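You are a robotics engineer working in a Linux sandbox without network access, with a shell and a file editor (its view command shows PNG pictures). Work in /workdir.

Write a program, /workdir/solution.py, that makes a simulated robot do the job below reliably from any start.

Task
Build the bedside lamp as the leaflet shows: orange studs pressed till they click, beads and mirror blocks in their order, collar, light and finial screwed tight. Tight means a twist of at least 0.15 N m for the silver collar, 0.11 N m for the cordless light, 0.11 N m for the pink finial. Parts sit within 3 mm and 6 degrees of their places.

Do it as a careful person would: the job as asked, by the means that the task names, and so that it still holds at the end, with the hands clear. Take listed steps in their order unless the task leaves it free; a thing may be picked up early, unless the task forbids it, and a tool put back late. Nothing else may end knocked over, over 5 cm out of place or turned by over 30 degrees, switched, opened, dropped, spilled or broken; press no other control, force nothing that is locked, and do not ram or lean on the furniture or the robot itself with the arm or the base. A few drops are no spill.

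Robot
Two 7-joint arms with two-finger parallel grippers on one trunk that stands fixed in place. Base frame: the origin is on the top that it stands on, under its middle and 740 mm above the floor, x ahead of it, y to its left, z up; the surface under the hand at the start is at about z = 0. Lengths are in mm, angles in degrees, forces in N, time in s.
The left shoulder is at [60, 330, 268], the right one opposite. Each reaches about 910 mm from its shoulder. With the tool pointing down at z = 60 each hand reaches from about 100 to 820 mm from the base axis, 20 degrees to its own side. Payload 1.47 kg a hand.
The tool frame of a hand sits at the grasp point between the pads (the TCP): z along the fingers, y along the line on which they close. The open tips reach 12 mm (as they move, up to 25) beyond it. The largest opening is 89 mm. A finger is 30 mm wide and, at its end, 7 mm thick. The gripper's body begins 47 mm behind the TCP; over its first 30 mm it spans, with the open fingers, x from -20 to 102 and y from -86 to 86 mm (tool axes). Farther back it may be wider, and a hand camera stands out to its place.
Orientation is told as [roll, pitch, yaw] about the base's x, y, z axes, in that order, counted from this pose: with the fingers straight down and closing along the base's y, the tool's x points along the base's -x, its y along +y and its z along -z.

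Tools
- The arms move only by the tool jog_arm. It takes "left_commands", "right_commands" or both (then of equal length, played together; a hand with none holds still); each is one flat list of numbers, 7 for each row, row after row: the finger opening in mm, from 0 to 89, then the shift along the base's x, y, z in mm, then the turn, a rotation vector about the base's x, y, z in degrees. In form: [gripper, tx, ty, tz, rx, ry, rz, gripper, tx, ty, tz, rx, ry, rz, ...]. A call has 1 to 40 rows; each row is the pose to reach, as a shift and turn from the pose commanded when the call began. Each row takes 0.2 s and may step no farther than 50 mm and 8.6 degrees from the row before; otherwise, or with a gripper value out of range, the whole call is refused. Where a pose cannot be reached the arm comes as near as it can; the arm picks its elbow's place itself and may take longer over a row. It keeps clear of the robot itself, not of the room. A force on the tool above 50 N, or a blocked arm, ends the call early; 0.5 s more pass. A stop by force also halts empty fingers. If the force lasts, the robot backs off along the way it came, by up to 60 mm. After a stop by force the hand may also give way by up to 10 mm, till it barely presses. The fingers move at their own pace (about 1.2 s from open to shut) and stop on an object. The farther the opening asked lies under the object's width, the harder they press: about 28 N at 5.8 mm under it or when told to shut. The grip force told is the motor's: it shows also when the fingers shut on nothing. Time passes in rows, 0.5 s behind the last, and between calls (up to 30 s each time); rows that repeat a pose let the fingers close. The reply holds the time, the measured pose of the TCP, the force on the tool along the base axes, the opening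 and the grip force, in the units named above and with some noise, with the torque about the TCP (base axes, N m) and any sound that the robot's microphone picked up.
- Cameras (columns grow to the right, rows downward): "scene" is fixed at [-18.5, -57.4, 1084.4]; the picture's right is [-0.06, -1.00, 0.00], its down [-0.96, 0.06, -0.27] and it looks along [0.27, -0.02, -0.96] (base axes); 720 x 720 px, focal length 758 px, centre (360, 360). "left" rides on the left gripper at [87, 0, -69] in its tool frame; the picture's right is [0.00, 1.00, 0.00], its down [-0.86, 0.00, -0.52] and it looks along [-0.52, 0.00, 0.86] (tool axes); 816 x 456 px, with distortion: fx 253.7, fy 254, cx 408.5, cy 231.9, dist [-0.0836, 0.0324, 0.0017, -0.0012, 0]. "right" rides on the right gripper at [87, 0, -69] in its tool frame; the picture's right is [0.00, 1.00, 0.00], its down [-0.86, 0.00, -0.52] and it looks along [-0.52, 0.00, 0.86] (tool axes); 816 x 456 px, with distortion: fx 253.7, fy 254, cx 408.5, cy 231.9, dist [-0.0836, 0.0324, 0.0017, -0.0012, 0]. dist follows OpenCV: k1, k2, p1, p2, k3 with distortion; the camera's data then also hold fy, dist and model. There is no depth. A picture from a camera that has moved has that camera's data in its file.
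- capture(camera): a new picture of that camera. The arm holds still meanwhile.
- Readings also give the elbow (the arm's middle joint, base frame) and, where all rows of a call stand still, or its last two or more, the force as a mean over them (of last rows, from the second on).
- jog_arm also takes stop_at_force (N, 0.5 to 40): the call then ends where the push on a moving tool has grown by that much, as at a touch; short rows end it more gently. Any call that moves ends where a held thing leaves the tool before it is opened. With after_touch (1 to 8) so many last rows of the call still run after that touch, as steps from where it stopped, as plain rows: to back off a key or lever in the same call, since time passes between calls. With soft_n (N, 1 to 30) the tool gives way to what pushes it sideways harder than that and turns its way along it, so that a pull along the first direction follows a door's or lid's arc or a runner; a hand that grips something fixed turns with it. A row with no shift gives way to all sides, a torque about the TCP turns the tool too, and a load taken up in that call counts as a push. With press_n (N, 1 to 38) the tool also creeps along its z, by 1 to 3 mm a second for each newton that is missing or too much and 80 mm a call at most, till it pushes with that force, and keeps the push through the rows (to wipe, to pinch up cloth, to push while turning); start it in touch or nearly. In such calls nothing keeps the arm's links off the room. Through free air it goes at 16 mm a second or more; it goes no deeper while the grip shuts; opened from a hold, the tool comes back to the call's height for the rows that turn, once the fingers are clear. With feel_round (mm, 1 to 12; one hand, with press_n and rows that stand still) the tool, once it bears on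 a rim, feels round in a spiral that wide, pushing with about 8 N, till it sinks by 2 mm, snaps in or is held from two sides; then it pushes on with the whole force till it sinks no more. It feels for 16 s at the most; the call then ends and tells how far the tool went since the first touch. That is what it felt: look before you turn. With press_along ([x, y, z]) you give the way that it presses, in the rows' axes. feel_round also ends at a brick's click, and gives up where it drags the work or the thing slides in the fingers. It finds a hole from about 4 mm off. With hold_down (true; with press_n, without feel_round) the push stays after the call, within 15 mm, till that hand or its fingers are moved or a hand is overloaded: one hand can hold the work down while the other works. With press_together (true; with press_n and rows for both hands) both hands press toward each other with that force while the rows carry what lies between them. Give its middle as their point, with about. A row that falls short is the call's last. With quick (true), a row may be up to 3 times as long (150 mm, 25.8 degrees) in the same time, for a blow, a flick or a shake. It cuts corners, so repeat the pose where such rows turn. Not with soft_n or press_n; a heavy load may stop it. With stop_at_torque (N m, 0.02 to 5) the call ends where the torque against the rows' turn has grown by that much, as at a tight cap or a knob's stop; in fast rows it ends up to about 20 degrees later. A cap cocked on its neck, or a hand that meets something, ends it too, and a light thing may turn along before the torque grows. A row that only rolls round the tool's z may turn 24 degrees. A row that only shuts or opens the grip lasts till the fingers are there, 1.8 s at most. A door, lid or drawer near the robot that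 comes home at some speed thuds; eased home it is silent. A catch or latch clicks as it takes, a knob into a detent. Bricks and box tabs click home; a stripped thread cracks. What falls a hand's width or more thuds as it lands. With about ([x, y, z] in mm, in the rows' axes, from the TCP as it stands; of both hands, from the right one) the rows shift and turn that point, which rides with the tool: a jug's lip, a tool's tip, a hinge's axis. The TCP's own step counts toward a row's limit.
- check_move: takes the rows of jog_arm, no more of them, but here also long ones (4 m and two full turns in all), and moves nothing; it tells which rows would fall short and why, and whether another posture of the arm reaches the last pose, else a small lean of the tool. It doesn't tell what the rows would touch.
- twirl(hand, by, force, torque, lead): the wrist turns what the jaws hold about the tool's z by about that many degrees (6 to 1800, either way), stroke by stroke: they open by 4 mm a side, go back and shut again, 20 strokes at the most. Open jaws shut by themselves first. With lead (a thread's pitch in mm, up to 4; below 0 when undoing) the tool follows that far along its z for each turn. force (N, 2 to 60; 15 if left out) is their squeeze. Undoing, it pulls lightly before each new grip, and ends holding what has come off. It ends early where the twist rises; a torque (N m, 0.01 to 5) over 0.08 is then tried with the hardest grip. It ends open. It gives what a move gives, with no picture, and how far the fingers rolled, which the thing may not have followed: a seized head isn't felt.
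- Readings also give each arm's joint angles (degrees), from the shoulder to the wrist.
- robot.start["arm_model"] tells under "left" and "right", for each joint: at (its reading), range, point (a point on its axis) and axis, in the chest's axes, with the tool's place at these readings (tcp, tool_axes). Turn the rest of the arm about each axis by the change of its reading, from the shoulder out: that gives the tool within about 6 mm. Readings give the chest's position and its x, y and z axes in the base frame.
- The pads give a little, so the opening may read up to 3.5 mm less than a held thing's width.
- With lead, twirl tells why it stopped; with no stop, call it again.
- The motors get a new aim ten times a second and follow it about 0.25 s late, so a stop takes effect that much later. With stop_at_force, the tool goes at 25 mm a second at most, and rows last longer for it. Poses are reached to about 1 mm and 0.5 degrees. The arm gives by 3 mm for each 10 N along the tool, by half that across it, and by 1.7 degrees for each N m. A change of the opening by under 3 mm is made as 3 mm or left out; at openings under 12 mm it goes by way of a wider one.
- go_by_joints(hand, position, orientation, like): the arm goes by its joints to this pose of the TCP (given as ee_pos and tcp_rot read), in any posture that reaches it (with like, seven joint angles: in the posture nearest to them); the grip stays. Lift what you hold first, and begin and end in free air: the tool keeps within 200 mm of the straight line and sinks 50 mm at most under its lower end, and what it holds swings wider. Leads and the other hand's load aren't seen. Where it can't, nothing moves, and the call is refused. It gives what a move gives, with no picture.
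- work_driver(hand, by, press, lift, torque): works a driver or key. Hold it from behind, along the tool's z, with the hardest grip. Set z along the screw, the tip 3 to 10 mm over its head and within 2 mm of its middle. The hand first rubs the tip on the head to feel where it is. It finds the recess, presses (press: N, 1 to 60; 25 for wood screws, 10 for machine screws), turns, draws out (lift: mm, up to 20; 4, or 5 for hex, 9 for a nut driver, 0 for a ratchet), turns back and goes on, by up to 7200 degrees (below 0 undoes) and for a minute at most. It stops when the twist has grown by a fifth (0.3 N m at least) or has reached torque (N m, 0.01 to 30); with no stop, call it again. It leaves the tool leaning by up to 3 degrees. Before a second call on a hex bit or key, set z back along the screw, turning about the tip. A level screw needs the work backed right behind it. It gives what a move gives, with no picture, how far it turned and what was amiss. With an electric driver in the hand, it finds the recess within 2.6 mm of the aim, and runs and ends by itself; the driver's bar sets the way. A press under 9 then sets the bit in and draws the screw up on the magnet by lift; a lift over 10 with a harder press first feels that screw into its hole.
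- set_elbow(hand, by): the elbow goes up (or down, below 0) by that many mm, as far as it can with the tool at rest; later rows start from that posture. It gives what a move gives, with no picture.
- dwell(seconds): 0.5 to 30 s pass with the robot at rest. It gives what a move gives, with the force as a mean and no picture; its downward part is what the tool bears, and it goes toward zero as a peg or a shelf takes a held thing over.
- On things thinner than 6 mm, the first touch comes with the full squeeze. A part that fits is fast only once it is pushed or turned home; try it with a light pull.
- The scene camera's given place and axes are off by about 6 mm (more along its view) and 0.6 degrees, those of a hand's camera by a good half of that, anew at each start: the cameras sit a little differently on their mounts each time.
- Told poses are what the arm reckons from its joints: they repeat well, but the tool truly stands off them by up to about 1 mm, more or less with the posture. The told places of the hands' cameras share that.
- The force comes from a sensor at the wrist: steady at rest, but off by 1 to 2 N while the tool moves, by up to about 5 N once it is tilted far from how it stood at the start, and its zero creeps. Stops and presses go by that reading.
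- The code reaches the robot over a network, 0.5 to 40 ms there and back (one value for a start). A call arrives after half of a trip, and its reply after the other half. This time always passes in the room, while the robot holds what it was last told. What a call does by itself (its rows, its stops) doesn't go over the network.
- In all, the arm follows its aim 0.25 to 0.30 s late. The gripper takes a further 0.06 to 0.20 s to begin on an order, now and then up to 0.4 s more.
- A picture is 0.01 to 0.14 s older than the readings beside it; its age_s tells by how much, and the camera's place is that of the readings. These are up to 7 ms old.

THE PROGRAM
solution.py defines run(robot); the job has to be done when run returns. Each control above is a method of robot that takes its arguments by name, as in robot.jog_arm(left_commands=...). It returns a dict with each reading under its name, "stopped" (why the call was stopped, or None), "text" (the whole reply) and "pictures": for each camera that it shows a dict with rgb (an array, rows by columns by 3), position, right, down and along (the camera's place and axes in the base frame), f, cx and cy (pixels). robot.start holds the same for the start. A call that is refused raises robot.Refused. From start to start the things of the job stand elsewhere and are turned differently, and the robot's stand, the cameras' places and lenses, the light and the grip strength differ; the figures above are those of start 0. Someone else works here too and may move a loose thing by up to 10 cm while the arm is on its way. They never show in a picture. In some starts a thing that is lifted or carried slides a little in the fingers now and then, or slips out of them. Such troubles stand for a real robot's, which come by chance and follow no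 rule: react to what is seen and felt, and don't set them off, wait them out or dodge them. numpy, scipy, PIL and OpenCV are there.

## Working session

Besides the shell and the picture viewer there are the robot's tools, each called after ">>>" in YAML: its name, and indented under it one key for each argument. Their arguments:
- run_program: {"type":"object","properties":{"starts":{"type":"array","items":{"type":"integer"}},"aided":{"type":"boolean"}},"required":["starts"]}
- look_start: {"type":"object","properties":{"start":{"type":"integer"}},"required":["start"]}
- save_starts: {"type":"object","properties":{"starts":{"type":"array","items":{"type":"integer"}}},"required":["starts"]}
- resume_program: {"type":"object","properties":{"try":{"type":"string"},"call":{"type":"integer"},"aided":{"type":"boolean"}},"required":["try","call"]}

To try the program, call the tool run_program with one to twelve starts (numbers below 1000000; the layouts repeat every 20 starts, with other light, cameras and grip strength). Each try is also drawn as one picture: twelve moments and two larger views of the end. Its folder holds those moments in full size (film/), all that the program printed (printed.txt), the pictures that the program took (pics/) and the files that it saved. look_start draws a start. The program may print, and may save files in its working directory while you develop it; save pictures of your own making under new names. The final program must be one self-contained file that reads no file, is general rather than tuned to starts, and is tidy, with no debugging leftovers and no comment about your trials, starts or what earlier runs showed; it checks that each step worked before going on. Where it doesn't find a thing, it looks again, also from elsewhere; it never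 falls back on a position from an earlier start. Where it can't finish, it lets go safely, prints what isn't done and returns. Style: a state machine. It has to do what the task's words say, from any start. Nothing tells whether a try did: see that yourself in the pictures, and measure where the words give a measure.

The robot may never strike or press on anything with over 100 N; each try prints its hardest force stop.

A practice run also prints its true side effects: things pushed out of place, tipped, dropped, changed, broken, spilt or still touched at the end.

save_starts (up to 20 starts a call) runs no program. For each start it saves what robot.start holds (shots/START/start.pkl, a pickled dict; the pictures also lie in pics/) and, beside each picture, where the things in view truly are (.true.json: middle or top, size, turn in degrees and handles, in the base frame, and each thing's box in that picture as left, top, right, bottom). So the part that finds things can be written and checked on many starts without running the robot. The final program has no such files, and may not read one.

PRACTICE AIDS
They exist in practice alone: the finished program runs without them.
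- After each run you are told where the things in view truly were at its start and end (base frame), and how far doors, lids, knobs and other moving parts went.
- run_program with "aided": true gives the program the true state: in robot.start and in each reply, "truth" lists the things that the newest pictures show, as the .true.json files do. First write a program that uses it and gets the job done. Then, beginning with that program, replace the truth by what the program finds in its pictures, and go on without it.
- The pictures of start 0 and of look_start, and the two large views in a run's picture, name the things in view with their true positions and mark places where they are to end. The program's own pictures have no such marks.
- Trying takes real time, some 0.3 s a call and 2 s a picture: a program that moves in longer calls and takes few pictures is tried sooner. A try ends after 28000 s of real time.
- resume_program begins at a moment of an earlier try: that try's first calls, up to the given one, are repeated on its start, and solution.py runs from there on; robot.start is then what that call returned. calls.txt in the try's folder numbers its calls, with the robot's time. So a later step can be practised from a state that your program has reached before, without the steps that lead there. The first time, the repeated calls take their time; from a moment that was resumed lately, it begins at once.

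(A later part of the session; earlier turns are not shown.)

```bash
cd /workdir; sed -n 1,250p solution.py; grep -n "DEV\|note(\|audit(\|trace(\|DEBUG\|pickle\|open(" solution.py; sed -n '/def check(self)/,/# Setbacks and the end/p' solution.py
```

```text
"""Builds the bedside lamp: studs, beads and mirror blocks, collar, light, shade, finial.

Lengths are in mm, angles in degrees, forces in N. Every place is found anew with the
hand cameras; only the shapes of the robot and of the kit are known beforehand.
"""
from collections import Counter
from contextlib import suppress
from copy import copy
from dataclasses import dataclass, field
from itertools import chain, islice, product

import cv2
import numpy as np
from scipy.spatial.transform import Rotation

UP = np.array([0.0, 0.0, 1.0])
TOOL_DOWN = np.diag([-1.0, 1.0, -1.0])


class Setback(Exception):
    """A step did not go as planned; the state machine looks again and retries."""


# ----------------------------------------------------------------------------- geometry

def unit(v):
    return v / np.maximum(np.linalg.norm(v, axis=-1, keepdims=True), 1e-9)


def turn(vector):
    """Rotation matrix of a rotation vector."""
    return Rotation.from_rotvec(vector, degrees=True).as_matrix()


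def turn_between(start, end):
    """Rotation vector that takes one orientation to another."""
    return Rotation.from_matrix(end @ np.swapaxes(start, -1, -2)).as_rotvec(degrees=True)


def heading(angle):
    return np.array([np.cos(np.radians(angle)), np.sin(np.radians(angle)), 0.0])


def bearing(v):
    return np.degrees(np.arctan2(v[1], v[0]))


def wrap(angle, period=360.0):
    return (angle + period / 2) % period - period / 2


def angle_between(a, b):
    return np.degrees(np.arccos(np.clip(a @ b, -1.0, 1.0)))


def apart(a, b):
    """Distance seen from above."""
    return float(np.hypot(a[0] - b[0], a[1] - b[1]))


def hand_frame(yaw, lean=0.0):
    """Tool axes; a positive lean raises the camera's side of the hand."""
    return turn(UP * yaw) @ turn([0.0, lean, 0.0]) @ TOOL_DOWN


def upright_frame(axis, yaw=0.0):
    """Axes of a thing that was turned by yaw and then tipped so that its z lies along axis."""
    hinge = np.cross(UP, axis)
    hinge = unit(hinge) if np.linalg.norm(hinge) > 1e-6 else np.array([1.0, 0.0, 0.0])
    return turn(hinge * angle_between(UP, axis)) @ turn(UP * yaw)


@dataclass
class Solid:
    """A box, or with round set a cylinder along its z, that the robot keeps clear of."""
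    centre: np.ndarray
    half: np.ndarray
    frame: np.ndarray = field(default_factory=lambda: np.eye(3))
    round: bool = False

    @classmethod
    def box(cls, low, high):
        low, high = np.array(low, float), np.array(high, float)
        return cls((low + high) / 2, (high - low) / 2)

    @classmethod
    def rod(cls, a, b, radius):
        a, b = np.array(a, float), np.array(b, float)
        half = np.array([radius, radius, np.linalg.norm(b - a) / 2])
        return cls((a + b) / 2, half, upright_frame(unit(b - a)), True)

    def distance(self, points):
        local = np.abs((points - self.centre) @ self.frame)
        if self.round:
            local = np.stack([np.hypot(local[..., 0], local[..., 1]), local[..., 2]], -1)
        over = local - (self.half[1:] if self.round else self.half)
        outside = np.maximum(over, 0)
        return np.sqrt((outside * outside).sum(-1)) + np.minimum(over.max(-1), 0)


def clearance(solids, points, radii=0.0, enough=40.0):
    """Least gap between the solids and each set of points (the last axis but one)."""
    gap = np.full(points.shape[:-2], enough)
    flat = points.reshape(-1, 3)
    low, high = flat.min(0), flat.max(0)
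    for solid in solids:
        reach = np.abs(solid.frame) @ solid.half + enough + np.max(radii)
        if np.all(solid.centre + reach > low) and np.all(solid.centre - reach < high):
            gap = np.minimum(gap, (solid.distance(points) - radii).min(-1))
    return gap


# ----------------------------------------------------------------------------- the robot's shape

FULL_OPEN = 89.0
SPREAD = 14.0        # by which the open fingers are wider than a part
POST_IN_HAND = 45.0  # how far a post can reach in behind the TCP
FINGER_HALF_WIDTH = 16.0
LENS = np.array([87.0, 0.0, -69.0])
GIVE = np.array([0.15, 0.15, 0.3])   # mm for each newton along the tool's axes
STAND = [Solid.rod((0, 0, 0), (0, 0, 28), 53), Solid.rod((0, 0, 0), (0, 0, 75), 40),
         Solid.box((-106, -27, 71), (76, 27, 99)), Solid.rod((0, 0, 97), (-170, 0, 750), 22)]


def tip_reach(opening):
    """How far the finger tips stand beyond the TCP; they swing on links 55 mm long."""
    return np.sqrt(55.0 ** 2 - (opening / 2 - 9.0) ** 2) - 30.0


def lattice(xs, ys, zs):
    return np.stack(np.meshgrid(xs, ys, zs, indexing="ij"), -1).reshape(-1, 3)


def finger_points(opening):
    """Points on both fingers and their links, in the tool frame."""
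    tip, inner, knuckle = tip_reach(opening), opening / 2, 62 + max(0, opening - 18) * 0.34
    across = np.linspace(-FINGER_HALF_WIDTH, FINGER_HALF_WIDTH, 5)
    one = np.vstack([lattice(across, [inner, inner + 7], [tip, tip - 6]),
                     lattice(across, [inner, inner + 14], tip - np.array([12, 24, 36, 48])),
                     lattice([-7, 7], [inner + 26], [tip - 46]),
                     lattice([-7, 7], [(inner + 26 + knuckle) / 2], [tip / 2 - 46]),
                     lattice([-7, 7], [knuckle], [-46, -58, -72])])
    return np.vstack([one, one * [1, -1, 1]])


def body_points():
    """Points on the gripper's body, the box on its back and the camera, in the tool frame."""
    around = np.radians(np.arange(0, 360, 18))
    oval = np.sign([np.cos(around), np.sin(around)]) * np.abs([np.cos(around), np.sin(around)]) ** 0.7
    rings = [np.c_[oval[0] * x, oval[1] * y, np.full(len(around), z)] for z, x, y in
             ((-47, 24, 52), (-72, 28, 53), (-98, 31, 51), (-124, 34, 47), (-150, 37, 41), (-185, 37, 37))]
    camera = lattice([-13, 13], [-13, 0, 13], [-26, -13, 0]) @ turn([0, -31.1, 0]).T + LENS
    bracket = np.vstack([np.linspace([37, y, -120], [78, y, -92], 5) for y in (-7, 7)])
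    return np.vstack(rings + [lattice([-12, 0, 12], np.linspace(-40, 40, 7), [-47]), camera, bracket,
                              lattice([-44, -56], [-18, -6, 6, 18], [-80, -100, -121])])


BODY = body_points()


def placed(points, position, frame):
    """Points given in a frame, for one pose or an array of poses."""
    return points @ np.swapaxes(frame, -1, -2) + position[..., None, :]


class Chain:
    """Kinematics of one arm, for many postures at once."""
    LINK_RADII = np.array([72.0, 72, 72, 72, 70, 62, 58, 62, 78, 52, 46])

    def __init__(self, model, origin):
        self.at = np.array(model["at"], float)
        self.low, self.high = np.array(model["range"], float).T
        self.points = np.array(model["point"], float) + origin
        self.axes = unit(np.array(model["axis"], float))
        self.tcp = np.array(model["tcp"], float) + origin
        self.frame = Rotation.from_matrix(np.array(model["tool_axes"], float).T).as_matrix()
        self.cross = np.array([np.cross(np.eye(3), axis) for axis in self.axes])
        self.shoulder = self.points[0]
        self.foot = foot = self.shoulder * [1, 1, 0]
        self.column = [Solid.rod(foot, foot + UP * 90, 68), Solid.rod(foot, self.shoulder + UP * 45, 58),
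                       Solid.box(foot + [-105, -30, 0], foot + [0, 30, 70])]

    def forward(self, q):
        """Tool position, tool axes, joint points and joint axes of postures q."""
        angles = np.radians(q - self.at)[..., None, None]
        frame, shift = np.tile(np.eye(3), (len(q), 1, 1)), np.zeros((len(q), 3))
        points, axes = [], []
        for i, cross in enumerate(self.cross):
            points.append(frame @ self.points[i] + shift)
            axes.append(frame @ self.axes[i])
            frame = frame @ (np.eye(3) + np.sin(angles[:, i]) * cross + (1 - np.cos(angles[:, i])) * (cross @ cross))
            shift = points[i] - frame @ self.points[i]
        return frame @ self.tcp + shift, frame @ self.frame, np.stack(points, 1), np.stack(axes, 1)

    def pose(self, q):
        position, frame, _, _ = self.forward(q[None])
        return position[0], frame[0]

    def follow(self, q, position, frame, steps=4, settle=False):
        """Least joint motion to a pose, as the robot does it; settle also raises the elbow."""
        q = np.array(q, float)
        for step in range(steps + 1):
            at, axes, points, spins = self.forward(q)
            error = np.c_[(position - at) / 300, np.radians(turn_between(axes, frame))]
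            if step == steps:
                return q, np.abs(error).max(1) < 0.004
            jacobian = np.concatenate([np.cross(spins, at[:, None] - points) / 300, spins], 2)
            flipped = np.swapaxes(jacobian, 1, 2)
            inverse = jacobian @ np.linalg.inv(flipped @ jacobian + 1e-4 * np.eye(6))
            move = (inverse @ error[..., None])[..., 0]
            if settle and step < steps - 3:
                wish = np.radians(-q * [0, 0, 0.4, 0, 0.1, 0, 0])[..., None]
                move += (wish - inverse @ (flipped @ wish))[..., 0]
            q += np.degrees(move * np.minimum(1, 0.5 / (np.abs(move).max(1, keepdims=True) + 1e-9)))
            if settle:
                q[:, 6] = wrap(q[:, 6])
                q[:, :6] = np.clip(q[:, :6], self.low[:6], self.high[:6])

    def solve(self, position, frame):
        """Elbow-up postures for an array of poses, and which of them reach their pose."""
        wrist = position - frame[:, :, 2] * 200 - self.shoulder
        q = np.tile([0.0, -10.0, 0.0, 120.0, 0.0, 60.0, 0.0], (len(position), 1))
        q[:, 0] = np.degrees(np.arctan2(wrist[:, 1], wrist[:, 0])) * self.axes[0, 2]
        _, axes, _, spins = self.forward(q)
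        roll = np.einsum("ni,ni->n", np.cross(axes[:, :, 1], frame[:, :, 1]), spins[:, 6])
        q[:, 6] = np.degrees(np.arctan2(roll, np.einsum("ni,ni->n", axes[:, :, 1], frame[:, :, 1])))
        return self.follow(q, position, frame, 22, settle=True)

    def slack(self, q):
        """Degrees left to the nearest joint limit, to a stretched elbow or to a flipped wrist."""
        return np.c_[q - self.low, self.high - q, q[:, 3] - 30, 110 - np.abs(q[:, 4])].min(1)

    def links(self, q):
        """Centres of the balls that wrap the arm's links, from the shoulder to the flange."""
        points = self.forward(q)[2]
        shoulder, elbow, wrist, flange = points[:, 1], points[:, 3], points[:, 5], points[:, 6]
        return np.stack([shoulder + (elbow - shoulder) * s for s in (0.25, 0.5, 0.75, 1)]
                        + [elbow + (wrist - elbow) * s for s in (0.2, 0.4, 0.6, 0.8, 1)]
                        + [wrist + (flange - wrist) * s for s in (0.55, 1)], 1)


def hand_outlines(opening):
    """The convex pieces of the gripper that show in its camera's picture, in the tool frame."""
    tip, inner = tip_reach(opening), opening / 2
    finger = np.vstack([lattice([-14, 14], [inner, inner + 7], [tip]),
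                        lattice([-16, 16], [inner, inner + 14], [tip - 12, tip - 48])])
    link = np.vstack([lattice([-17, 17], [inner, inner + 30], [tip - 44]), lattice([-17, 17], [25, 90], [-60])])
    return [finger, link, finger * [1, -1, 1], link * [1, -1, 1], lattice([-24, 24], [-52, 52], [-47, -80])]


    def check(self):
        """Looks, from up to three sides, whether the step's part sits in its place."""
        room, kind, arm = self.room, self.step.kind, self.arm
        views, sighted, part = [], False, None
        while len(views) < 3 and not part:
            if views or room.lean or apart(arm.position, room.place.foot) > 30:
                views.append(self.look_at(room.place.at(kind.height * 0.8), 90, views, room.place))
            else:
                arm.rise(50 if kind is STUD else np.inf)
                views.append(arm.look())
            sighted = sighted or self.sight_lamp(views[-1])
            part = room.locate_fitted(views)
        if not (part or sighted):
            self.lose_lamp()
        if not part and (kind.large or not self.searched):
            self.searched, room.last_seen, room.unchecked = True, room.place.foot, not kind.large
            self.report(f"the {kind.name} does not show in its place")
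            return self.search
        self.part = part if part and not kind.square else room.place
        if not (room.clicks if kind is STUD else self.home):
            return self.press_stud if kind is STUD and self.setbacks % 3 < 2 else self.take_hold
        if room.lies_on_block and self.is_block_spun(views[-1:]):
            self.report(f"the block under the {kind.name} stands askew")
            self.undoing, self.spins = True, self.spins + 1
            if self.spins <= MOST_SPINS:
                return self.take_hold
        room.built.append(Part(kind, self.step.place, room.base.frame.T @ self.part.frame))
        self.begin_step()
        return self.choose

    def is_block_spun(self, views):
        """Looks, from up to three sides, whether the block under the step's part stands askew."""
        room = self.room
        while True:
            block = room.locate_covered(views)
            room.built[-1].frame = room.base.frame.T @ block.frame
            spun = abs(wrap(room.built[-1].yaw, 90)) > 4.5
            if not spun or len(views) == 3:
                return spun
            views.append(self.look_at(block.centre, 60, views))

    def take_hold(self):
        """Grips the part where it should sit: to feel, square or take it off, or to try its snap or thread."""
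        room, kind = self.room, self.step.kind
        place = Part(kind, room.place.at(kind.travel), turn(UP * self.skew) @ self.part.frame)
        any_grip = not (kind is STUD or kind.twist or self.undoing or self.skew)
        approach = self.hover(grip for grip in grips(self.arms, place) if any_grip
                              or grip.way_out[2] > 0.99 and can_fit(place.seen_from(grip.position, grip.frame), room))
        excess = self.close_on(place, approach.position, approach.frame)
        if excess < 0:
            room.unchecked = self.undoing = False
            raise Setback(f"the {kind.name} is not on the lamp")
        if excess > 0:
            self.home |= kind.square     # it is there; how it is turned will show under the next bead
            raise Setback(f"the {kind.name} jams the fingers")
        if kind.twist:
            return self.screw
        if kind is STUD:
            room.clicks = 1      # if it holds and does not pop, it has clicked unheard
            return self.let_go if self.arm.is_held_back() and room.clicks else self.set_stud
        self.home = True
        return self.take_off if self.undoing or self.skew else self.let_go

    def take_off(self):
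        """Draws the held bead or block off the post."""
        self.room.unchecked, self.skew = False, 0.0
        self.arm.move(self.arm.position + UP * (self.step.lead_in + 8), pace=4.0, stop_at_force=10)
        self.home = False
        return self.choose

    def step_back(self):
        """Goes back to the step of the block that has been laid bare."""
        skew = wrap(self.room.built.pop().yaw, 90)
        self.begin_step()
        self.room.unchecked, self.skew = True, skew * (abs(skew) > MOST_SQUARING)
        return self.check

    # Setbacks and the end
```

>>> run_program:
  starts: [140,142,143,150,152,153,154,155,156,157,158,159]
  aided: false

```text
start 140: the program ran to its end; ended at 1522 s after 719 calls; force stops 0; side effects: none; picture: runs/028_start140/film.png
truly, at the start (base frame, mm): lamp base middle [392.0, -53.0, 93.0], turned -45.0 degrees; black bead middle [271.0, 321.0, 17.0], turned -154.0 degrees; mirror block middle [439.0, 188.0, 24.0], turned -124.0 degrees; pink bead middle [218.0, -6.0, 17.0], turned 21.0 degrees; mirror block middle [324.0, 130.0, 24.0], turned 0.0 degrees; blue bead middle [183.0, -154.0, 13.0], turned -90.0 degrees; mirror block middle [390.0, 95.0, 24.0], turned 177.0 degrees; black bead middle [403.0, 266.0, 17.0], turned -40.0 degrees; lamp shade middle [391.0, -424.0, 51.0], turned -146.0 degrees; orange gem stud middle [282.0, -274.0, 19.0], turned 90.0 degrees; orange gem stud middle [173.0, 20.0, 9.0], turned 35.0 degrees; orange gem stud middle [296.0, 23.0, 19.0], turned -5.0 degrees; orange gem stud middle [358.0, -184.0, 19.0], turned -32.0 degrees; silver collar middle [217.0, -451.0, 22.0], turned 150.0 degrees; cordless light middle [472.0, -186.0, 31.0], turned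 170.0 degrees; pink finial middle [369.0, 185.0, 21.0], turned -119.0 degrees
truly, at the end (base frame, mm): lamp base middle [391.0, -52.0, 93.0], turned -44.0 degrees; black bead middle [392.0, -52.0, 38.0], turned -156.0 degrees; mirror block middle [392.0, -52.0, 141.0], turned -134.0 degrees; pink bead middle [392.0, -52.0, 79.0], turned 106.0 degrees; mirror block middle [392.0, -52.0, 100.0], turned -46.0 degrees; blue bead middle [391.0, -52.0, 120.0], turned 153.0 degrees; mirror block middle [392.0, -52.0, 59.0], turned -46.0 degrees; black bead middle [391.0, -51.0, 161.0], turned -156.0 degrees; lamp shade middle [392.0, -52.0, 210.0], turned -102.0 degrees; orange gem stud middle [442.0, -51.0, 41.0], turned 10.0 degrees; orange gem stud middle [392.0, -103.0, 41.0], turned 141.0 degrees; orange gem stud middle [390.0, -1.0, 41.0], turned -129.0 degrees; orange gem stud middle [340.0, -53.0, 41.0], turned -40.0 degrees; cordless light middle [391.0, -52.0, 221.0], turned 0.0 degrees; pink finial middle [391.0, -52.0, 262.0], turned -141.0 degrees
Step 5: the black bead is not where it was.
The lamp is built.

start 142: the program ran to its end; ended at 652 s after 417 calls; force stops 1, the hardest at 50 N; side effects: ml stack2 is still touched; picture: runs/028_start142/film.png
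truly, at the start (base frame, mm): lamp base middle [395.0, -30.0, 93.0], turned 149.0 degrees; black bead middle [283.0, -61.0, 17.0], turned 131.0 degrees; mirror block middle [370.0, 259.0, 24.0], turned 45.0 degrees; pink bead middle [184.0, 260.0, 14.0], turned 76.0 degrees; mirror block middle [474.0, 298.0, 24.0], turned 40.0 degrees; blue bead middle [250.0, 15.0, 17.0], turned 93.0 degrees; mirror block middle [367.0, 114.0, 24.0], turned -60.0 degrees; black bead middle [308.0, 355.0, 17.0], turned 130.0 degrees; lamp shade middle [395.0, -285.0, 51.0], turned -90.0 degrees; orange gem stud middle [168.0, 82.0, 9.0], turned 119.0 degrees; orange gem stud middle [142.0, -22.0, 9.0], turned 107.0 degrees; orange gem stud middle [267.0, -309.0, 19.0], turned -55.0 degrees; orange gem stud middle [497.0, -280.0, 19.0], turned 25.0 degrees; silver collar middle [365.0, -384.0, 22.0], turned -51.0 degrees; cordless light middle [376.0, -139.0, 31.0], turned 119.0 degrees; pink finial middle [495.0, 62.0, 21.0], turned -159.0 degrees
truly, at the end (base frame, mm): lamp base middle [392.0, -29.0, 93.0], turned 150.0 degrees; black bead middle [392.0, -29.0, 39.0], turned 111.0 degrees; mirror block middle [370.0, 259.0, 24.0], turned 45.0 degrees; pink bead middle [162.0, 323.0, 15.0], turned -37.0 degrees; mirror block middle [474.0, 298.0, 24.0], turned 40.0 degrees; blue bead middle [250.0, 15.0, 17.0], turned 93.0 degrees; mirror block middle [393.0, -29.0, 59.0], turned 150.0 degrees; black bead middle [308.0, 355.0, 17.0], turned 130.0 degrees; lamp shade middle [395.0, -285.0, 51.0], turned -90.0 degrees; orange gem stud middle [379.0, 20.0, 41.0], turned 61.0 degrees; orange gem stud middle [343.0, -43.0, 41.0], turned 109.0 degrees; orange gem stud middle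 [406.0, -78.0, 41.0], turned 148.0 degrees; orange gem stud middle [441.0, -16.0, 41.0], turned -29.0 degrees; silver collar middle [365.0, -384.0, 22.0], turned -51.0 degrees; cordless light middle [383.0, -135.0, 29.0], turned 29.0 degrees; pink finial middle [495.0, 62.0, 21.0], turned -159.0 degrees
Step 4: the orange stud has slid in the fingers.
Step 7: the pink bead is not where it was.
Step 7: the left hand cannot rise.
Step 7: the left hand cannot rise.
Step 7: the left hand cannot rise.
Step 7: the left hand cannot rise.
Step 7: the left hand cannot rise.
Step 7: the left hand cannot rise.
Step 7: the left hand cannot rise.
Step 7: the left hand cannot rise.
Step 7: the left hand cannot rise.
Step 7: the left hand cannot rise.
Step 7: the left hand cannot rise.
Step 7: the left hand cannot rise.
Step 7: the left hand cannot rise.
Step 7: the left hand cannot rise.
Not done: pink bead, mirror block, blue bead, mirror block, black bead, silver collar, cordless light, lamp shade, pink finial.

start 143: the program ran to its end; ended at 1442 s after 689 calls; force stops 0; side effects: none; picture: runs/028_start143/film.png
truly, at the start (base frame, mm): lamp base middle [393.0, 17.0, 93.0], turned 12.0 degrees; black bead middle [55.0, 74.0, 7.0], turned 170.0 degrees; mirror block middle [407.0, 354.0, 24.0], turned -69.0 degrees; pink bead middle [201.0, 31.0, 17.0], turned -9.0 degrees; mirror block middle [493.0, 190.0, 24.0], turned 60.0 degrees; blue bead middle [218.0, 112.0, 17.0], turned 67.0 degrees; mirror block middle [310.0, 156.0, 24.0], turned 99.0 degrees; black bead middle [458.0, 275.0, 17.0], turned 116.0 degrees; lamp shade middle [242.0, -359.0, 51.0], turned -8.0 degrees; orange gem stud middle [161.0, -256.0, 9.0], turned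 12.0 degrees; orange gem stud middle [241.0, -71.0, 19.0], turned 75.0 degrees; orange gem stud middle [168.0, -116.0, 8.0], turned -59.0 degrees; orange gem stud middle [412.0, -152.0, 19.0], turned -91.0 degrees; silver collar middle [375.0, -110.0, 22.0], turned 81.0 degrees; cordless light middle [472.0, -124.0, 31.0], turned 70.0 degrees; pink finial middle [485.0, -14.0, 21.0], turned 136.0 degrees
truly, at the end (base frame, mm): lamp base middle [392.0, 16.0, 93.0], turned 10.0 degrees; black bead middle [392.0, 16.0, 161.0], turned 72.0 degrees; mirror block middle [391.0, 17.0, 141.0], turned -170.0 degrees; pink bead middle [392.0, 16.0, 79.0], turned -23.0 degrees; mirror block middle [392.0, 16.0, 100.0], turned -81.0 degrees; blue bead middle [392.0, 16.0, 120.0], turned 12.0 degrees; mirror block middle [393.0, 16.0, 59.0], turned 10.0 degrees; black bead middle [392.0, 16.0, 38.0], turned 50.0 degrees; lamp shade middle [392.0, 16.0, 210.0], turned 36.0 degrees; orange gem stud middle [434.0, -13.0, 41.0], turned 149.0 degrees; orange gem stud middle [421.0, 58.0, 41.0], turned -73.0 degrees; orange gem stud middle [363.0, -26.0, 41.0], turned -172.0 degrees; orange gem stud middle [350.0, 45.0, 41.0], turned -121.0 degrees; silver collar middle [392.0, 16.0, 180.0], turned 57.0 degrees; cordless light middle [392.0, 16.0, 221.0], turned -53.0 degrees; pink finial middle [392.0, 16.0, 262.0], turned 5.0 degrees
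The lamp is built.

start 150: the program ran to its end; ended at 1602 s after 794 calls; force stops 0; side effects: none; picture: runs/028_start150/film.png
truly, at the start (base frame, mm): lamp base middle [269.0, 36.0, 93.0], turned -109.0 degrees; black bead middle [56.0, 152.0, 7.0], turned 20.0 degrees; mirror block middle [384.0, -117.0, 24.0], turned -16.0 degrees; pink bead middle [2.0, 209.0, 7.0], turned 97.0 degrees; mirror block middle [272.0, 298.0, 24.0], turned 64.0 degrees; blue bead middle [86.0, 29.0, 7.0], turned 71.0 degrees; mirror block middle [293.0, 202.0, 24.0], turned 42.0 degrees; black bead middle [348.0, 141.0, 17.0], turned -112.0 degrees; lamp shade middle [321.0, -299.0, 51.0], turned 87.0 degrees; orange gem stud middle [230.0, -260.0, 19.0], turned -147.0 degrees; orange gem stud middle [128.0, -166.0, 9.0], turned 104.0 degrees; orange gem stud middle [115.0, -128.0, 9.0], turned 97.0 degrees; orange gem stud middle [271.0, -446.0, 19.0], turned -25.0 degrees; silver collar middle [282.0, -399.0, 22.0], turned 39.0 degrees; cordless light middle [348.0, -180.0, 31.0], turned 160.0 degrees; pink finial middle [339.0, 275.0, 21.0], turned 26.0 degrees
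truly, at the end (base frame, mm): lamp base middle [268.0, 36.0, 93.0], turned -109.0 degrees; black bead middle [268.0, 36.0, 161.0], turned -6.0 degrees; mirror block middle [268.0, 36.0, 100.0], turned -20.0 degrees; pink bead middle [268.0, 36.0, 79.0], turned -148.0 degrees; mirror block middle [268.0, 37.0, 141.0], turned 161.0 degrees; blue bead middle [268.0, 36.0, 120.0], turned 57.0 degrees; mirror block middle [268.0, 36.0, 59.0], turned 71.0 degrees; black bead middle [268.0, 36.0, 38.0], turned -134.0 degrees; lamp shade middle [268.0, 35.0, 210.0], turned 158.0 degrees; orange gem stud middle [291.0, -10.0, 41.0], turned -137.0 degrees; orange gem stud middle [223.0, 14.0, 41.0], turned 67.0 degrees; orange gem stud middle [246.0, 82.0, 41.0], turned -149.0 degrees; orange gem stud middle [314.0, 58.0, 41.0], turned 169.0 degrees; cordless light middle [268.0, 36.0, 221.0], turned 94.0 degrees; pink finial middle [268.0, 36.0, 262.0], turned -19.0 degrees
Step 10: the mirror block has slid in the fingers.
The lamp is built.

start 152: the program ran to its end; ended at 1390 s after 676 calls; force stops 0; side effects: none; picture: runs/028_start152/film.png
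truly, at the start (base frame, mm): lamp base middle [440.0, 137.0, 93.0], turned 11.0 degrees; black bead middle [270.0, -87.0, 17.0], turned 161.0 degrees; mirror block middle [406.0, -135.0, 24.0], turned 169.0 degrees; pink bead middle [229.0, 281.0, 17.0], turned -145.0 degrees; mirror block middle [317.0, 77.0, 24.0], turned 106.0 degrees; blue bead middle [235.0, 163.0, 17.0], turned 11.0 degrees; mirror block middle [480.0, -49.0, 24.0], turned 122.0 degrees; black bead middle [340.0, 225.0, 17.0], turned -11.0 degrees; lamp shade middle [436.0, -457.0, 51.0], turned -16.0 degrees; orange gem stud middle [146.0, 59.0, 8.0], turned -135.0 degrees; orange gem stud middle [189.0, -80.0, 19.0], turned 99.0 degrees; orange gem stud middle [308.0, -226.0, 19.0], turned -7.0 degrees; orange gem stud middle [319.0, -344.0, 19.0], turned -4.0 degrees; silver collar middle [393.0, -209.0, 22.0], turned 90.0 degrees; cordless light middle [399.0, -284.0, 31.0], turned 0.0 degrees; pink finial middle [319.0, -4.0, 21.0], turned 139.0 degrees
truly, at the end (base frame, mm): lamp base middle [439.0, 136.0, 93.0], turned 11.0 degrees; black bead middle [439.0, 135.0, 161.0], turned 168.0 degrees; mirror block middle [439.0, 136.0, 141.0], turned -169.0 degrees; pink bead middle [438.0, 135.0, 79.0], turned 85.0 degrees; mirror block middle [438.0, 135.0, 59.0], turned -169.0 degrees; blue bead middle [438.0, 136.0, 120.0], turned 94.0 degrees; mirror block middle [439.0, 136.0, 100.0], turned -169.0 degrees; black bead middle [439.0, 136.0, 38.0], turned 8.0 degrees; lamp shade middle [439.0, 135.0, 210.0], turned 40.0 degrees; orange gem stud middle [397.0, 164.0, 41.0], turned -32.0 degrees; orange gem stud middle [467.0, 178.0, 41.0], turned 73.0 degrees; orange gem stud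 middle [410.0, 93.0, 41.0], turned 87.0 degrees; orange gem stud middle [481.0, 107.0, 41.0], turned 112.0 degrees; silver collar middle [439.0, 136.0, 180.0], turned 62.0 degrees; cordless light middle [439.0, 136.0, 221.0], turned 108.0 degrees; pink finial middle [439.0, 136.0, 262.0], turned 98.0 degrees
Step 9: the blue bead is not where it was.
The lamp is built.

start 153: the program ran to its end; ended at 1474 s after 726 calls; force stops 0; side effects: none; picture: runs/028_start153/film.png
truly, at the start (base frame, mm): lamp base middle [315.0, 91.0, 93.0], turned 119.0 degrees; black bead middle [193.0, 395.0, 17.0], turned -30.0 degrees; mirror block middle [483.0, 253.0, 24.0], turned 12.0 degrees; pink bead middle [291.0, 368.0, 17.0], turned -171.0 degrees; mirror block middle [465.0, 152.0, 24.0], turned -63.0 degrees; blue bead middle [205.0, 273.0, 17.0], turned -48.0 degrees; mirror block middle [464.0, -6.0, 24.0], turned 135.0 degrees; black bead middle [320.0, 193.0, 17.0], turned -153.0 degrees; lamp shade middle [395.0, -311.0, 51.0], turned -74.0 degrees; orange gem stud middle [182.0, -224.0, 19.0], turned 17.0 degrees; orange gem stud middle [221.0, 42.0, 19.0], turned -19.0 degrees; orange gem stud middle [262.0, -236.0, 19.0], turned -63.0 degrees; orange gem stud middle [234.0, -344.0, 19.0], turned 101.0 degrees; silver collar middle [324.0, -181.0, 22.0], turned 138.0 degrees; cordless light middle [459.0, -101.0, 31.0], turned -18.0 degrees; pink finial middle [411.0, 306.0, 21.0], turned 180.0 degrees
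truly, at the end (base frame, mm): lamp base middle [313.0, 88.0, 93.0], turned 120.0 degrees; black bead middle [314.0, 87.0, 161.0], turned -126.0 degrees; mirror block middle [313.0, 88.0, 141.0], turned 120.0 degrees; pink bead middle [313.0, 88.0, 79.0], turned 60.0 degrees; mirror block middle [313.0, 88.0, 59.0], turned 120.0 degrees; blue bead middle [313.0, 88.0, 120.0], turned -61.0 degrees; mirror block middle [313.0, 88.0, 100.0], turned -60.0 degrees; black bead middle [313.0, 88.0, 38.0], turned 178.0 degrees; lamp shade middle [313.0, 87.0, 210.0], turned -36.0 degrees; orange gem stud middle [301.0, 38.0, 41.0], turned 7.0 degrees; orange gem stud middle [326.0, 137.0, 41.0], turned -141.0 degrees; orange gem stud middle [264.0, 101.0, 41.0], turned -9.0 degrees; orange gem stud middle [363.0, 75.0, 41.0], turned -107.0 degrees; cordless light middle [313.0, 88.0, 221.0], turned 84.0 degrees; pink finial middle [313.0, 88.0, 262.0], turned 135.0 degrees
Step 1: the orange stud is not where it was.
The lamp is built.

start 154: the program ran to its end; ended at 1391 s after 656 calls; force stops 0; side effects: none; picture: runs/028_start154/film.png
truly, at the start (base frame, mm): lamp base middle [423.0, 99.0, 93.0], turned 156.0 degrees; black bead middle [304.0, 13.0, 17.0], turned -21.0 degrees; mirror block middle [370.0, 451.0, 24.0], turned 79.0 degrees; pink bead middle [300.0, 170.0, 17.0], turned -101.0 degrees; mirror block middle [315.0, 448.0, 24.0], turned -106.0 degrees; blue bead middle [236.0, 466.0, 17.0], turned 21.0 degrees; mirror block middle [346.0, 269.0, 24.0], turned -121.0 degrees; black bead middle [425.0, 415.0, 17.0], turned 168.0 degrees; lamp shade middle [436.0, -206.0, 51.0], turned 177.0 degrees; orange gem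 stud middle [176.0, 99.0, 9.0], turned -103.0 degrees; orange gem stud middle [217.0, 57.0, 19.0], turned -173.0 degrees; orange gem stud middle [200.0, -3.0, 19.0], turned -80.0 degrees; orange gem stud middle [289.0, -304.0, 19.0], turned 163.0 degrees; silver collar middle [337.0, -73.0, 22.0], turned 154.0 degrees; cordless light middle [484.0, -30.0, 31.0], turned -88.0 degrees; pink finial middle [493.0, 297.0, 21.0], turned -141.0 degrees
truly, at the end (base frame, mm): lamp base middle [423.0, 98.0, 93.0], turned 156.0 degrees; black bead middle [423.0, 98.0, 39.0], turned -28.0 degrees; mirror block middle [423.0, 99.0, 100.0], turned -115.0 degrees; pink bead middle [423.0, 98.0, 79.0], turned -110.0 degrees; mirror block middle [424.0, 98.0, 141.0], turned -115.0 degrees; blue bead middle [423.0, 98.0, 120.0], turned -82.0 degrees; mirror block middle [424.0, 98.0, 59.0], turned -25.0 degrees; black bead middle [423.0, 98.0, 161.0], turned 119.0 degrees; lamp shade middle [424.0, 99.0, 210.0], turned -154.0 degrees; orange gem stud middle [375.0, 80.0, 41.0], turned -61.0 degrees; orange gem stud middle [405.0, 146.0, 41.0], turned -157.0 degrees; orange gem stud middle [441.0, 51.0, 41.0], turned -62.0 degrees; orange gem stud middle [471.0, 116.0, 41.0], turned 112.0 degrees; silver collar middle [423.0, 98.0, 180.0], turned 136.0 degrees; cordless light middle [423.0, 98.0, 221.0], turned -15.0 degrees; pink finial middle [423.0, 98.0, 262.0], turned 165.0 degrees
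Step 15: twirl was refused.
Step 15: the pink finial may not be tight yet.
The lamp is built.

start 155: the program ran to its end; ended at 1464 s after 729 calls; force stops 0; side effects: none; picture: runs/028_start155/film.png
truly, at the start (base frame, mm): lamp base middle [428.0, -118.0, 93.0], turned 123.0 degrees; black bead middle [293.0, 26.0, 17.0], turned 109.0 degrees; mirror block middle [401.0, 102.0, 24.0], turned -129.0 degrees; pink bead middle [199.0, -80.0, 17.0], turned 144.0 degrees; mirror block middle [406.0, 183.0, 24.0], turned 15.0 degrees; blue bead middle [183.0, -19.0, 13.0], turned -22.0 degrees; mirror block middle [402.0, 7.0, 24.0], turned 27.0 degrees; black bead middle [459.0, 81.0, 17.0], turned -169.0 degrees; lamp shade middle [370.0, -420.0, 51.0], turned -4.0 degrees; orange gem stud middle [280.0, -48.0, 19.0], turned -134.0 degrees; orange gem stud middle [179.0, -128.0, 9.0], turned -156.0 degrees; orange gem stud middle [258.0, -329.0, 19.0], turned -23.0 degrees; orange gem stud middle [272.0, -514.0, 19.0], turned 140.0 degrees; silver collar middle [317.0, -282.0, 22.0], turned -75.0 degrees; cordless light middle [466.0, -251.0, 31.0], turned -150.0 degrees; pink finial middle [485.0, -3.0, 21.0], turned 79.0 degrees
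truly, at the end (base frame, mm): lamp base middle [428.0, -118.0, 93.0], turned 123.0 degrees; black bead middle [428.0, -118.0, 161.0], turned 141.0 degrees; mirror block middle [428.0, -118.0, 100.0], turned -57.0 degrees; pink bead middle [428.0, -118.0, 79.0], turned 92.0 degrees; mirror block middle [428.0, -119.0, 141.0], turned -57.0 degrees; blue bead middle [428.0, -118.0, 120.0], turned 5.0 degrees; mirror block middle [428.0, -118.0, 59.0], turned 123.0 degrees; black bead middle [428.0, -118.0, 38.0], turned 152.0 degrees; lamp shade middle [428.0, -118.0, 210.0], turned 36.0 degrees; orange gem stud middle [439.0, -68.0, 41.0], turned 124.0 degrees; orange gem stud middle [378.0, -108.0, 41.0], turned 161.0 degrees; orange gem stud middle [418.0, -168.0, 41.0], turned 122.0 degrees; orange gem stud middle [478.0, -128.0, 41.0], turned 29.0 degrees; cordless light middle [428.0, -118.0, 221.0], turned -37.0 degrees; pink finial middle [428.0, -118.0, 262.0], turned -161.0 degrees
The lamp is built.

start 156: the program ran to its end; ended at 1384 s after 672 calls; force stops 0; side effects: none; picture: runs/028_start156/film.png
truly, at the start (base frame, mm): lamp base middle [398.0, 130.0, 93.0], turned 112.0 degrees; black bead middle [281.0, 258.0, 17.0], turned -78.0 degrees; mirror block middle [478.0, 279.0, 24.0], turned 179.0 degrees; pink bead middle [278.0, 139.0, 17.0], turned 151.0 degrees; mirror block middle [384.0, 448.0, 24.0], turned 142.0 degrees; blue bead middle [180.0, 267.0, 12.0], turned 152.0 degrees; mirror block middle [445.0, 403.0, 24.0], turned 149.0 degrees; black bead middle [371.0, 250.0, 17.0], turned 130.0 degrees; lamp shade middle [342.0, -260.0, 51.0], turned -173.0 degrees; orange gem stud middle [165.0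, -192.0, 9.0], turned -28.0 degrees; orange gem stud middle [191.0, -1.0, 19.0], turned -23.0 degrees; orange gem stud middle [214.0, -143.0, 19.0], turned 76.0 degrees; orange gem stud middle [250.0, -320.0, 19.0], turned -2.0 degrees; silver collar middle [397.0, 11.0, 22.0], turned -118.0 degrees; cordless light middle [367.0, -143.0, 31.0], turned -111.0 degrees; pink finial middle [315.0, 443.0, 21.0], turned 108.0 degrees
truly, at the end (base frame, mm): lamp base middle [399.0, 129.0, 93.0], turned 113.0 degrees; black bead middle [399.0, 129.0, 161.0], turned -124.0 degrees; mirror block middle [399.0, 130.0, 59.0], turned 24.0 degrees; pink bead middle [399.0, 129.0, 79.0], turned -56.0 degrees; mirror block middle [399.0, 130.0, 141.0], turned 23.0 degrees; blue bead middle [399.0, 129.0, 120.0], turned 156.0 degrees; mirror block middle [399.0, 129.0, 100.0], turned 112.0 degrees; black bead middle [399.0, 128.0, 38.0], turned 87.0 degrees; lamp shade middle [399.0, 129.0, 210.0], turned -128.0 degrees; orange gem stud middle [380.0, 82.0, 41.0], turned -45.0 degrees; orange gem stud middle [352.0, 148.0, 41.0], turned 110.0 degrees; orange gem stud middle [446.0, 110.0, 41.0], turned -71.0 degrees; cordless light middle [399.0, 129.0, 221.0], turned 47.0 degrees; pink finial middle [399.0, 129.0, 262.0], turned 58.0 degrees
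The lamp is built.

start 157: the program ran to its end; ended at 1458 s after 727 calls; force stops 0; side effects: none; picture: runs/028_start157/film.png
truly, at the start (base frame, mm): lamp base middle [438.0, 51.0, 93.0], turned 109.0 degrees; black bead middle [254.0, 236.0, 17.0], turned 30.0 degrees; mirror block middle [331.0, 97.0, 24.0], turned 29.0 degrees; pink bead middle [240.0, 354.0, 17.0], turned 40.0 degrees; mirror block middle [475.0, 162.0, 24.0], turned -135.0 degrees; blue bead middle [178.0, 212.0, 14.0], turned 58.0 degrees; mirror block middle [426.0, 302.0, 24.0], turned -34.0 degrees; black bead middle [354.0, 162.0, 17.0], turned 62.0 degrees; lamp shade middle [336.0, -373.0, 51.0], turned -74.0 degrees; orange gem stud middle [154.0, 128.0, 9.0], turned -14.0 degrees; orange gem stud middle [195.0, -224.0, 19.0], turned -122.0 degrees; orange gem stud middle [175.0, -154.0, 9.0], turned 166.0 degrees; orange gem stud middle [350.0, -101.0, 19.0], turned -128.0 degrees; silver collar middle [493.0, -231.0, 22.0], turned 159.0 degrees; cordless light middle [339.0, -172.0, 31.0], turned -31.0 degrees; pink finial middle [344.0, 301.0, 21.0], turned -2.0 degrees
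truly, at the end (base frame, mm): lamp base middle [438.0, 50.0, 93.0], turned 110.0 degrees; black bead middle [438.0, 50.0, 161.0], turned -15.0 degrees; mirror block middle [438.0, 50.0, 59.0], turned -161.0 degrees; pink bead middle [438.0, 50.0, 79.0], turned 126.0 degrees; mirror block middle [438.0, 50.0, 100.0], turned -160.0 degrees; blue bead middle [439.0, 50.0, 120.0], turned -68.0 degrees; mirror block middle [439.0, 50.0, 141.0], turned -70.0 degrees; black bead middle [438.0, 50.0, 38.0], turned 82.0 degrees; lamp shade middle [438.0, 49.0, 210.0], turned -22.0 degrees; orange gem stud middle [392.0, 72.0, 41.0], turned -64.0 degrees; orange gem stud middle [484.0, 28.0, 41.0], turned -52.0 degrees; orange gem stud middle [416.0, 4.0, 41.0], turned 150.0 degrees; orange gem stud middle [460.0, 96.0, 41.0], turned 104.0 degrees; cordless light middle [438.0, 50.0, 221.0], turned 111.0 degrees; pink finial middle [438.0, 50.0, 262.0], turned -52.0 degrees
The lamp is built.

start 158: the program ran to its end; ended at 1560 s after 780 calls; force stops 0; side effects: none; picture: runs/028_start158/film.png
truly, at the start (base frame, mm): lamp base middle [354.0, -92.0, 93.0], turned 9.0 degrees; black bead middle [114.0, 105.0, 7.0], turned -79.0 degrees; mirror block middle [358.0, 65.0, 24.0], turned -134.0 degrees; pink bead middle [298.0, 41.0, 17.0], turned 153.0 degrees; mirror block middle [404.0, 225.0, 24.0], turned -113.0 degrees; blue bead middle [281.0, 296.0, 17.0], turned -111.0 degrees; mirror block middle [484.0, -64.0, 24.0], turned 100.0 degrees; black bead middle [427.0, 156.0, 17.0], turned -32.0 degrees; lamp shade middle [433.0, -418.0, 51.0], turned -119.0 degrees; orange gem stud middle [206.0, 35.0, 19.0], turned 75.0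 degrees; orange gem stud middle [271.0, -199.0, 19.0], turned 65.0 degrees; orange gem stud middle [267.0, -146.0, 19.0], turned -7.0 degrees; orange gem stud middle [255.0, -429.0, 19.0], turned -123.0 degrees; silver collar middle [138.0, -445.0, 12.0], turned -15.0 degrees; cordless light middle [395.0, -238.0, 31.0], turned 3.0 degrees; pink finial middle [338.0, 161.0, 21.0], turned -47.0 degrees
truly, at the end (base frame, mm): lamp base middle [353.0, -92.0, 93.0], turned 9.0 degrees; black bead middle [353.0, -92.0, 161.0], turned -55.0 degrees; mirror block middle [353.0, -92.0, 100.0], turned -171.0 degrees; pink bead middle [353.0, -92.0, 79.0], turned 66.0 degrees; mirror block middle [353.0, -92.0, 141.0], turned -171.0 degrees; blue bead middle [353.0, -92.0, 120.0], turned -167.0 degrees; mirror block middle [352.0, -91.0, 59.0], turned 99.0 degrees; black bead middle [353.0, -92.0, 38.0], turned -88.0 degrees; lamp shade middle [352.0, -92.0, 210.0], turned -55.0 degrees; orange gem stud middle [382.0, -50.0, 41.0], turned 34.0 degrees; orange gem stud middle [323.0, -133.0, 41.0], turned 164.0 degrees; orange gem stud middle [311.0, -62.0, 41.0], turned -2.0 degrees; orange gem stud middle [394.0, -121.0, 41.0], turned -9.0 degrees; cordless light middle [353.0, -92.0, 221.0], turned -18.0 degrees; pink finial middle [353.0, -92.0, 262.0], turned -95.0 degrees
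Step 4: the orange stud is not where it was.
The lamp is built.

start 159: the program ran to its end; ended at 1322 s after 615 calls; force stops 0; side effects: none; picture: runs/028_start159/film.png
truly, at the start (base frame, mm): lamp base middle [357.0, 93.0, 93.0], turned -101.0 degrees; black bead middle [226.0, -133.0, 17.0], turned -88.0 degrees; mirror block middle [322.0, 403.0, 24.0], turned 135.0 degrees; pink bead middle [212.0, 334.0, 17.0], turned 63.0 degrees; mirror block middle [440.0, 243.0, 24.0], turned 150.0 degrees; blue bead middle [193.0, 156.0, 17.0], turned 82.0 degrees; mirror block middle [308.0, 220.0, 24.0], turned -159.0 degrees; black bead middle [423.0, 358.0, 17.0], turned -57.0 degrees; lamp shade middle [443.0, -297.0, 51.0], turned -178.0 degrees; orange gem stud middle [201.0, -84.0, 19.0], turned 33.0 degrees; orange gem stud middle [164.0, -128.0, 9.0], turned 83.0 degrees; orange gem stud middle [164.0, 105.0, 9.0], turned 178.0 degrees; orange gem stud middle [309.0, -344.0, 19.0], turned -176.0 degrees; silver collar middle [325.0, -95.0, 22.0], turned -90.0 degrees; cordless light middle [272.0, -273.0, 31.0], turned -142.0 degrees; pink finial middle [367.0, 344.0, 21.0], turned 71.0 degrees
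truly, at the end (base frame, mm): lamp base middle [354.0, 93.0, 93.0], turned -99.0 degrees; black bead middle [354.0, 92.0, 161.0], turned -75.0 degrees; mirror block middle [354.0, 92.0, 141.0], turned 81.0 degrees; pink bead middle [354.0, 92.0, 79.0], turned 10.0 degrees; mirror block middle [354.0, 93.0, 100.0], turned -11.0 degrees; blue bead middle [354.0, 92.0, 120.0], turned 79.0 degrees; mirror block middle [354.0, 93.0, 59.0], turned -10.0 degrees; black bead middle [354.0, 93.0, 38.0], turned -102.0 degrees; lamp shade middle [354.0, 92.0, 210.0], turned -127.0 degrees; orange gem stud middle [324.0, 134.0, 41.0], turned 87.0 degrees; orange gem stud middle [384.0, 51.0, 41.0], turned 99.0 degrees; orange gem stud middle [313.0, 63.0, 41.0], turned -140.0 degrees; orange gem stud middle [395.0, 122.0, 41.0], turned 33.0 degrees; cordless light middle [354.0, 93.0, 221.0], turned -47.0 degrees; pink finial middle [354.0, 93.0, 262.0], turned 38.0 degrees
The lamp is built.
```

```bash
cd /workdir; ls runs/028_start142 runs/028_start142/film; ls runs/028_start142/pics | tail -8; tail -60 runs/028_start142/calls.txt | cut -c1-260
```

```text
runs/028_start142:
calls.txt
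film
film.png
pics
printed.txt
solution.py

runs/028_start142/film:
00_0s.png
01_28s.png
02_52s.png
03_76s.png
04_130s.png
05_164s.png
06_222s.png
07_281s.png
08_353s.png
09_440s.png
10_544s.png
11_652s.png
397_left.json
397_left.png
402_left.json
402_left.png
407_left.json
407_left.png
413_left.json
413_left.png
358 590.5 s check_move
359 591.9 s jog_arm
360 591.9 s capture
361 593.4 s jog_arm
362 595.8 s go_by_joints
363 595.8 s check_move
364 598.4 s jog_arm
365 598.5 s capture
366 603.1 s jog_arm
367 604.8 s go_by_joints
368 604.9 s check_move
369 606.7 s jog_arm
370 606.7 s capture
371 609.9 s jog_arm
372 611.3 s jog_arm
373 612.1 s jog_arm
374 612.9 s jog_arm
375 613.7 s jog_arm
376 614.5 s jog_arm
377 615.3 s jog_arm
378 616.1 s jog_arm
379 616.9 s jog_arm
380 617.7 s jog_arm
381 618.5 s jog_arm
382 619.3 s jog_arm
383 620.1 s jog_arm
384 620.9 s jog_arm
385 621.7 s jog_arm
386 622.5 s jog_arm
387 623.3 s jog_arm
388 624.1 s jog_arm
389 624.9 s jog_arm
390 625.7 s jog_arm
391 626.5 s jog_arm
392 627.3 s jog_arm
393 628.1 s jog_arm
394 628.9 s jog_arm
395 629.7 s jog_arm
396 630.5 s jog_arm
397 631.3 s jog_arm
398 632.1 s jog_arm
399 632.9 s jog_arm
400 633.7 s jog_arm
401 634.5 s jog_arm
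402 635.3 s jog_arm
403 636.1 s jog_arm
404 636.9 s jog_arm
405 637.7 s jog_arm
406 638.5 s jog_arm
407 639.3 s jog_arm
408 640.1 s jog_arm
409 640.9 s jog_arm
410 641.7 s jog_arm
411 642.5 s jog_arm
412 643.3 s jog_arm
413 644.1 s jog_arm
414 649.4 s jog_arm
415 650.2 s jog_arm
416 651.0 s jog_arm
417 651.8 s jog_arm
```

View /workdir/runs/028_start142/film.png

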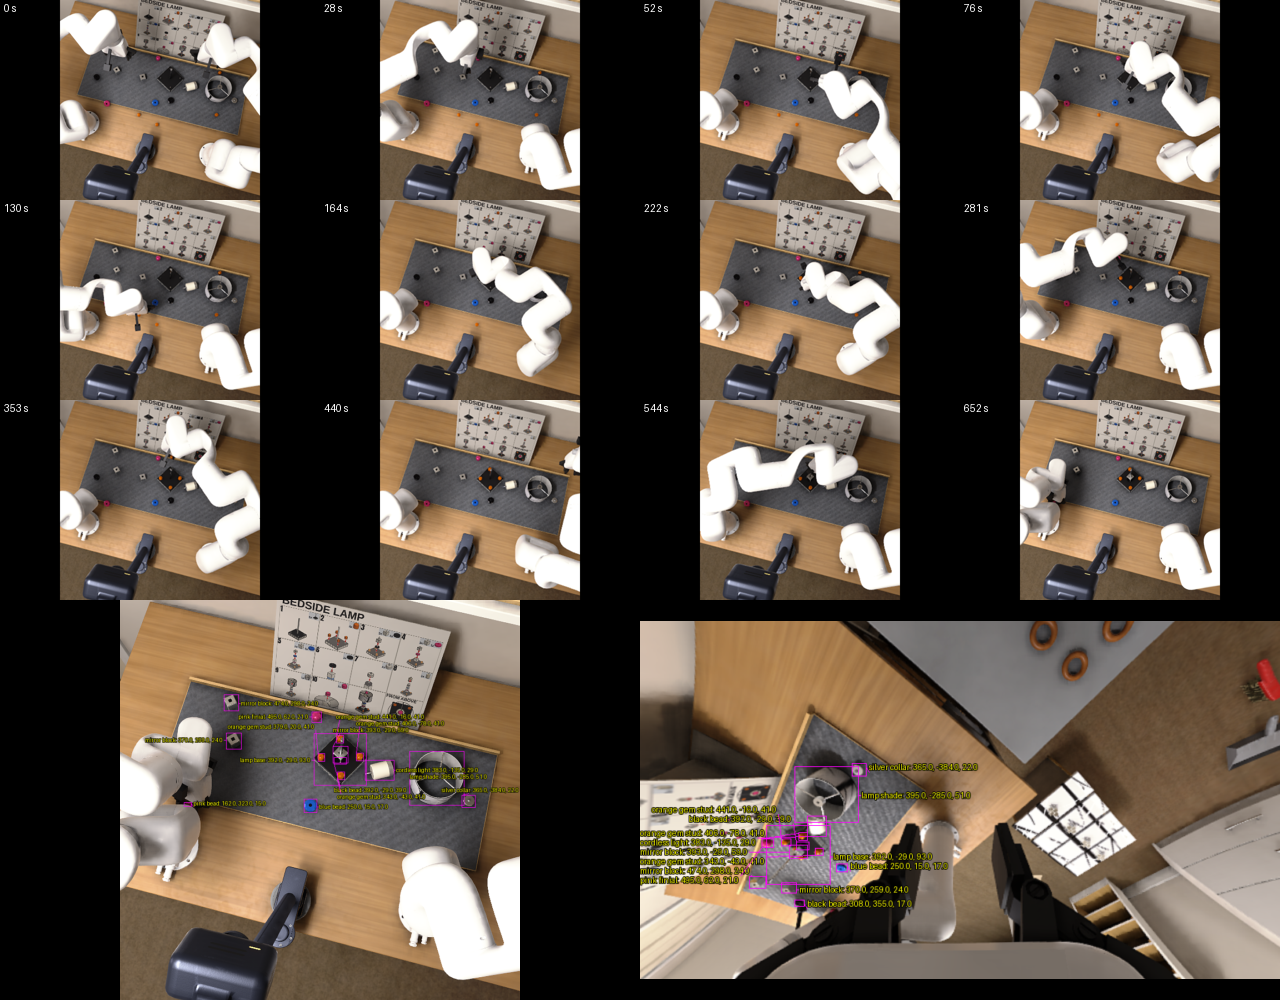

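```bash
cd /workdir; ls runs/028_start142/pics | wc -l; for n in 397 402 407 413; do cat runs/028_start142/pics/${n}_left.json | tr -d ' \n' | cut -c1-330; echo; done; sed -n 335,358p runs/028_start142/calls.txt | tr '\n' ';'; python3 - <<'E'
import cv2,numpy as np
d='/workdir/runs/028_start142/'
a=cv2.imread(d+'pics/413_left.png'); b=cv2.imread(d+'film/11_652s.png'); print(b.shape)
b=cv2.resize(b[300:560,0:260] if b.shape[0]==720 else b,(456,456),interpolation=cv2.INTER_CUBIC)
cv2.imwrite('/workdir/pics/m.png',np.hstack([a,b]))
E
```

```text
158
{"position":[-57.8,168.2,182.7],"right":[-0.3387,0.9409,-0.0055],"down":[0.3015,0.114,0.9466],"along":[0.8913,0.319,-0.3223],"f":253.7,"cx":408.5,"cy":231.9,"fy":254.0,"dist":[-0.0836,0.0324,0.0017,-0.0012,0],"model":"radial","age_s":0.02}

{"position":[302.8,374.2,163.6],"right":[0.3425,-0.9395,-0.0008],"down":[-0.5874,-0.2149,0.7803],"along":[-0.7332,-0.2667,-0.6255],"f":253.7,"cx":408.5,"cy":231.9,"fy":254.0,"dist":[-0.0836,0.0324,0.0017,-0.0012,0],"model":"radial","age_s":0.019}

{"position":[296.4,210.1,80.3],"right":[-0.6456,-0.7637,-0.0024],"down":[-0.2476,0.2063,0.9467],"along":[-0.7225,0.6117,-0.3222],"f":253.7,"cx":408.5,"cy":231.9,"fy":254.0,"dist":[-0.0836,0.0324,0.0017,-0.0012,0],"model":"radial","age_s":0.04}

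{"position":[273.1,294.1,92.2],"right":[-0.2607,-0.9654,-0.007],"down":[-0.4681,0.12,0.8755],"along":[-0.8444,0.2315,-0.4831],"f":253.7,"cx":408.5,"cy":231.9,"fy":254.0,"dist":[-0.0836,0.0324,0.0017,-0.0012,0],"model":"radial","age_s":0.037}

335 562.3 s jog_arm;336 566.0 s go_by_joints;337 566.0 s check_move;338 567.6 s jog_arm;339 567.7 s capture;340 568.5 s jog_arm;341 570.1 s jog_arm;342 573.7 s go_by_joints;343 573.8 s check_move;344 575.3 s jog_arm;345 575.4 s capture;346 576.5 s jog_arm;347 578.5 s go_by_joints;348 578.5 s check_move;349 579.5 s jog_arm;350 579.6 s capture;351 580.7 s jog_arm;352 584.1 s go_by_joints;353 584.2 s check_move;354 585.4 s jog_arm;355 585.4 s capture;356 586.9 s jog_arm;357 590.4 s go_by_joints;358 590.5 s check_move;(400, 640, 3)
```

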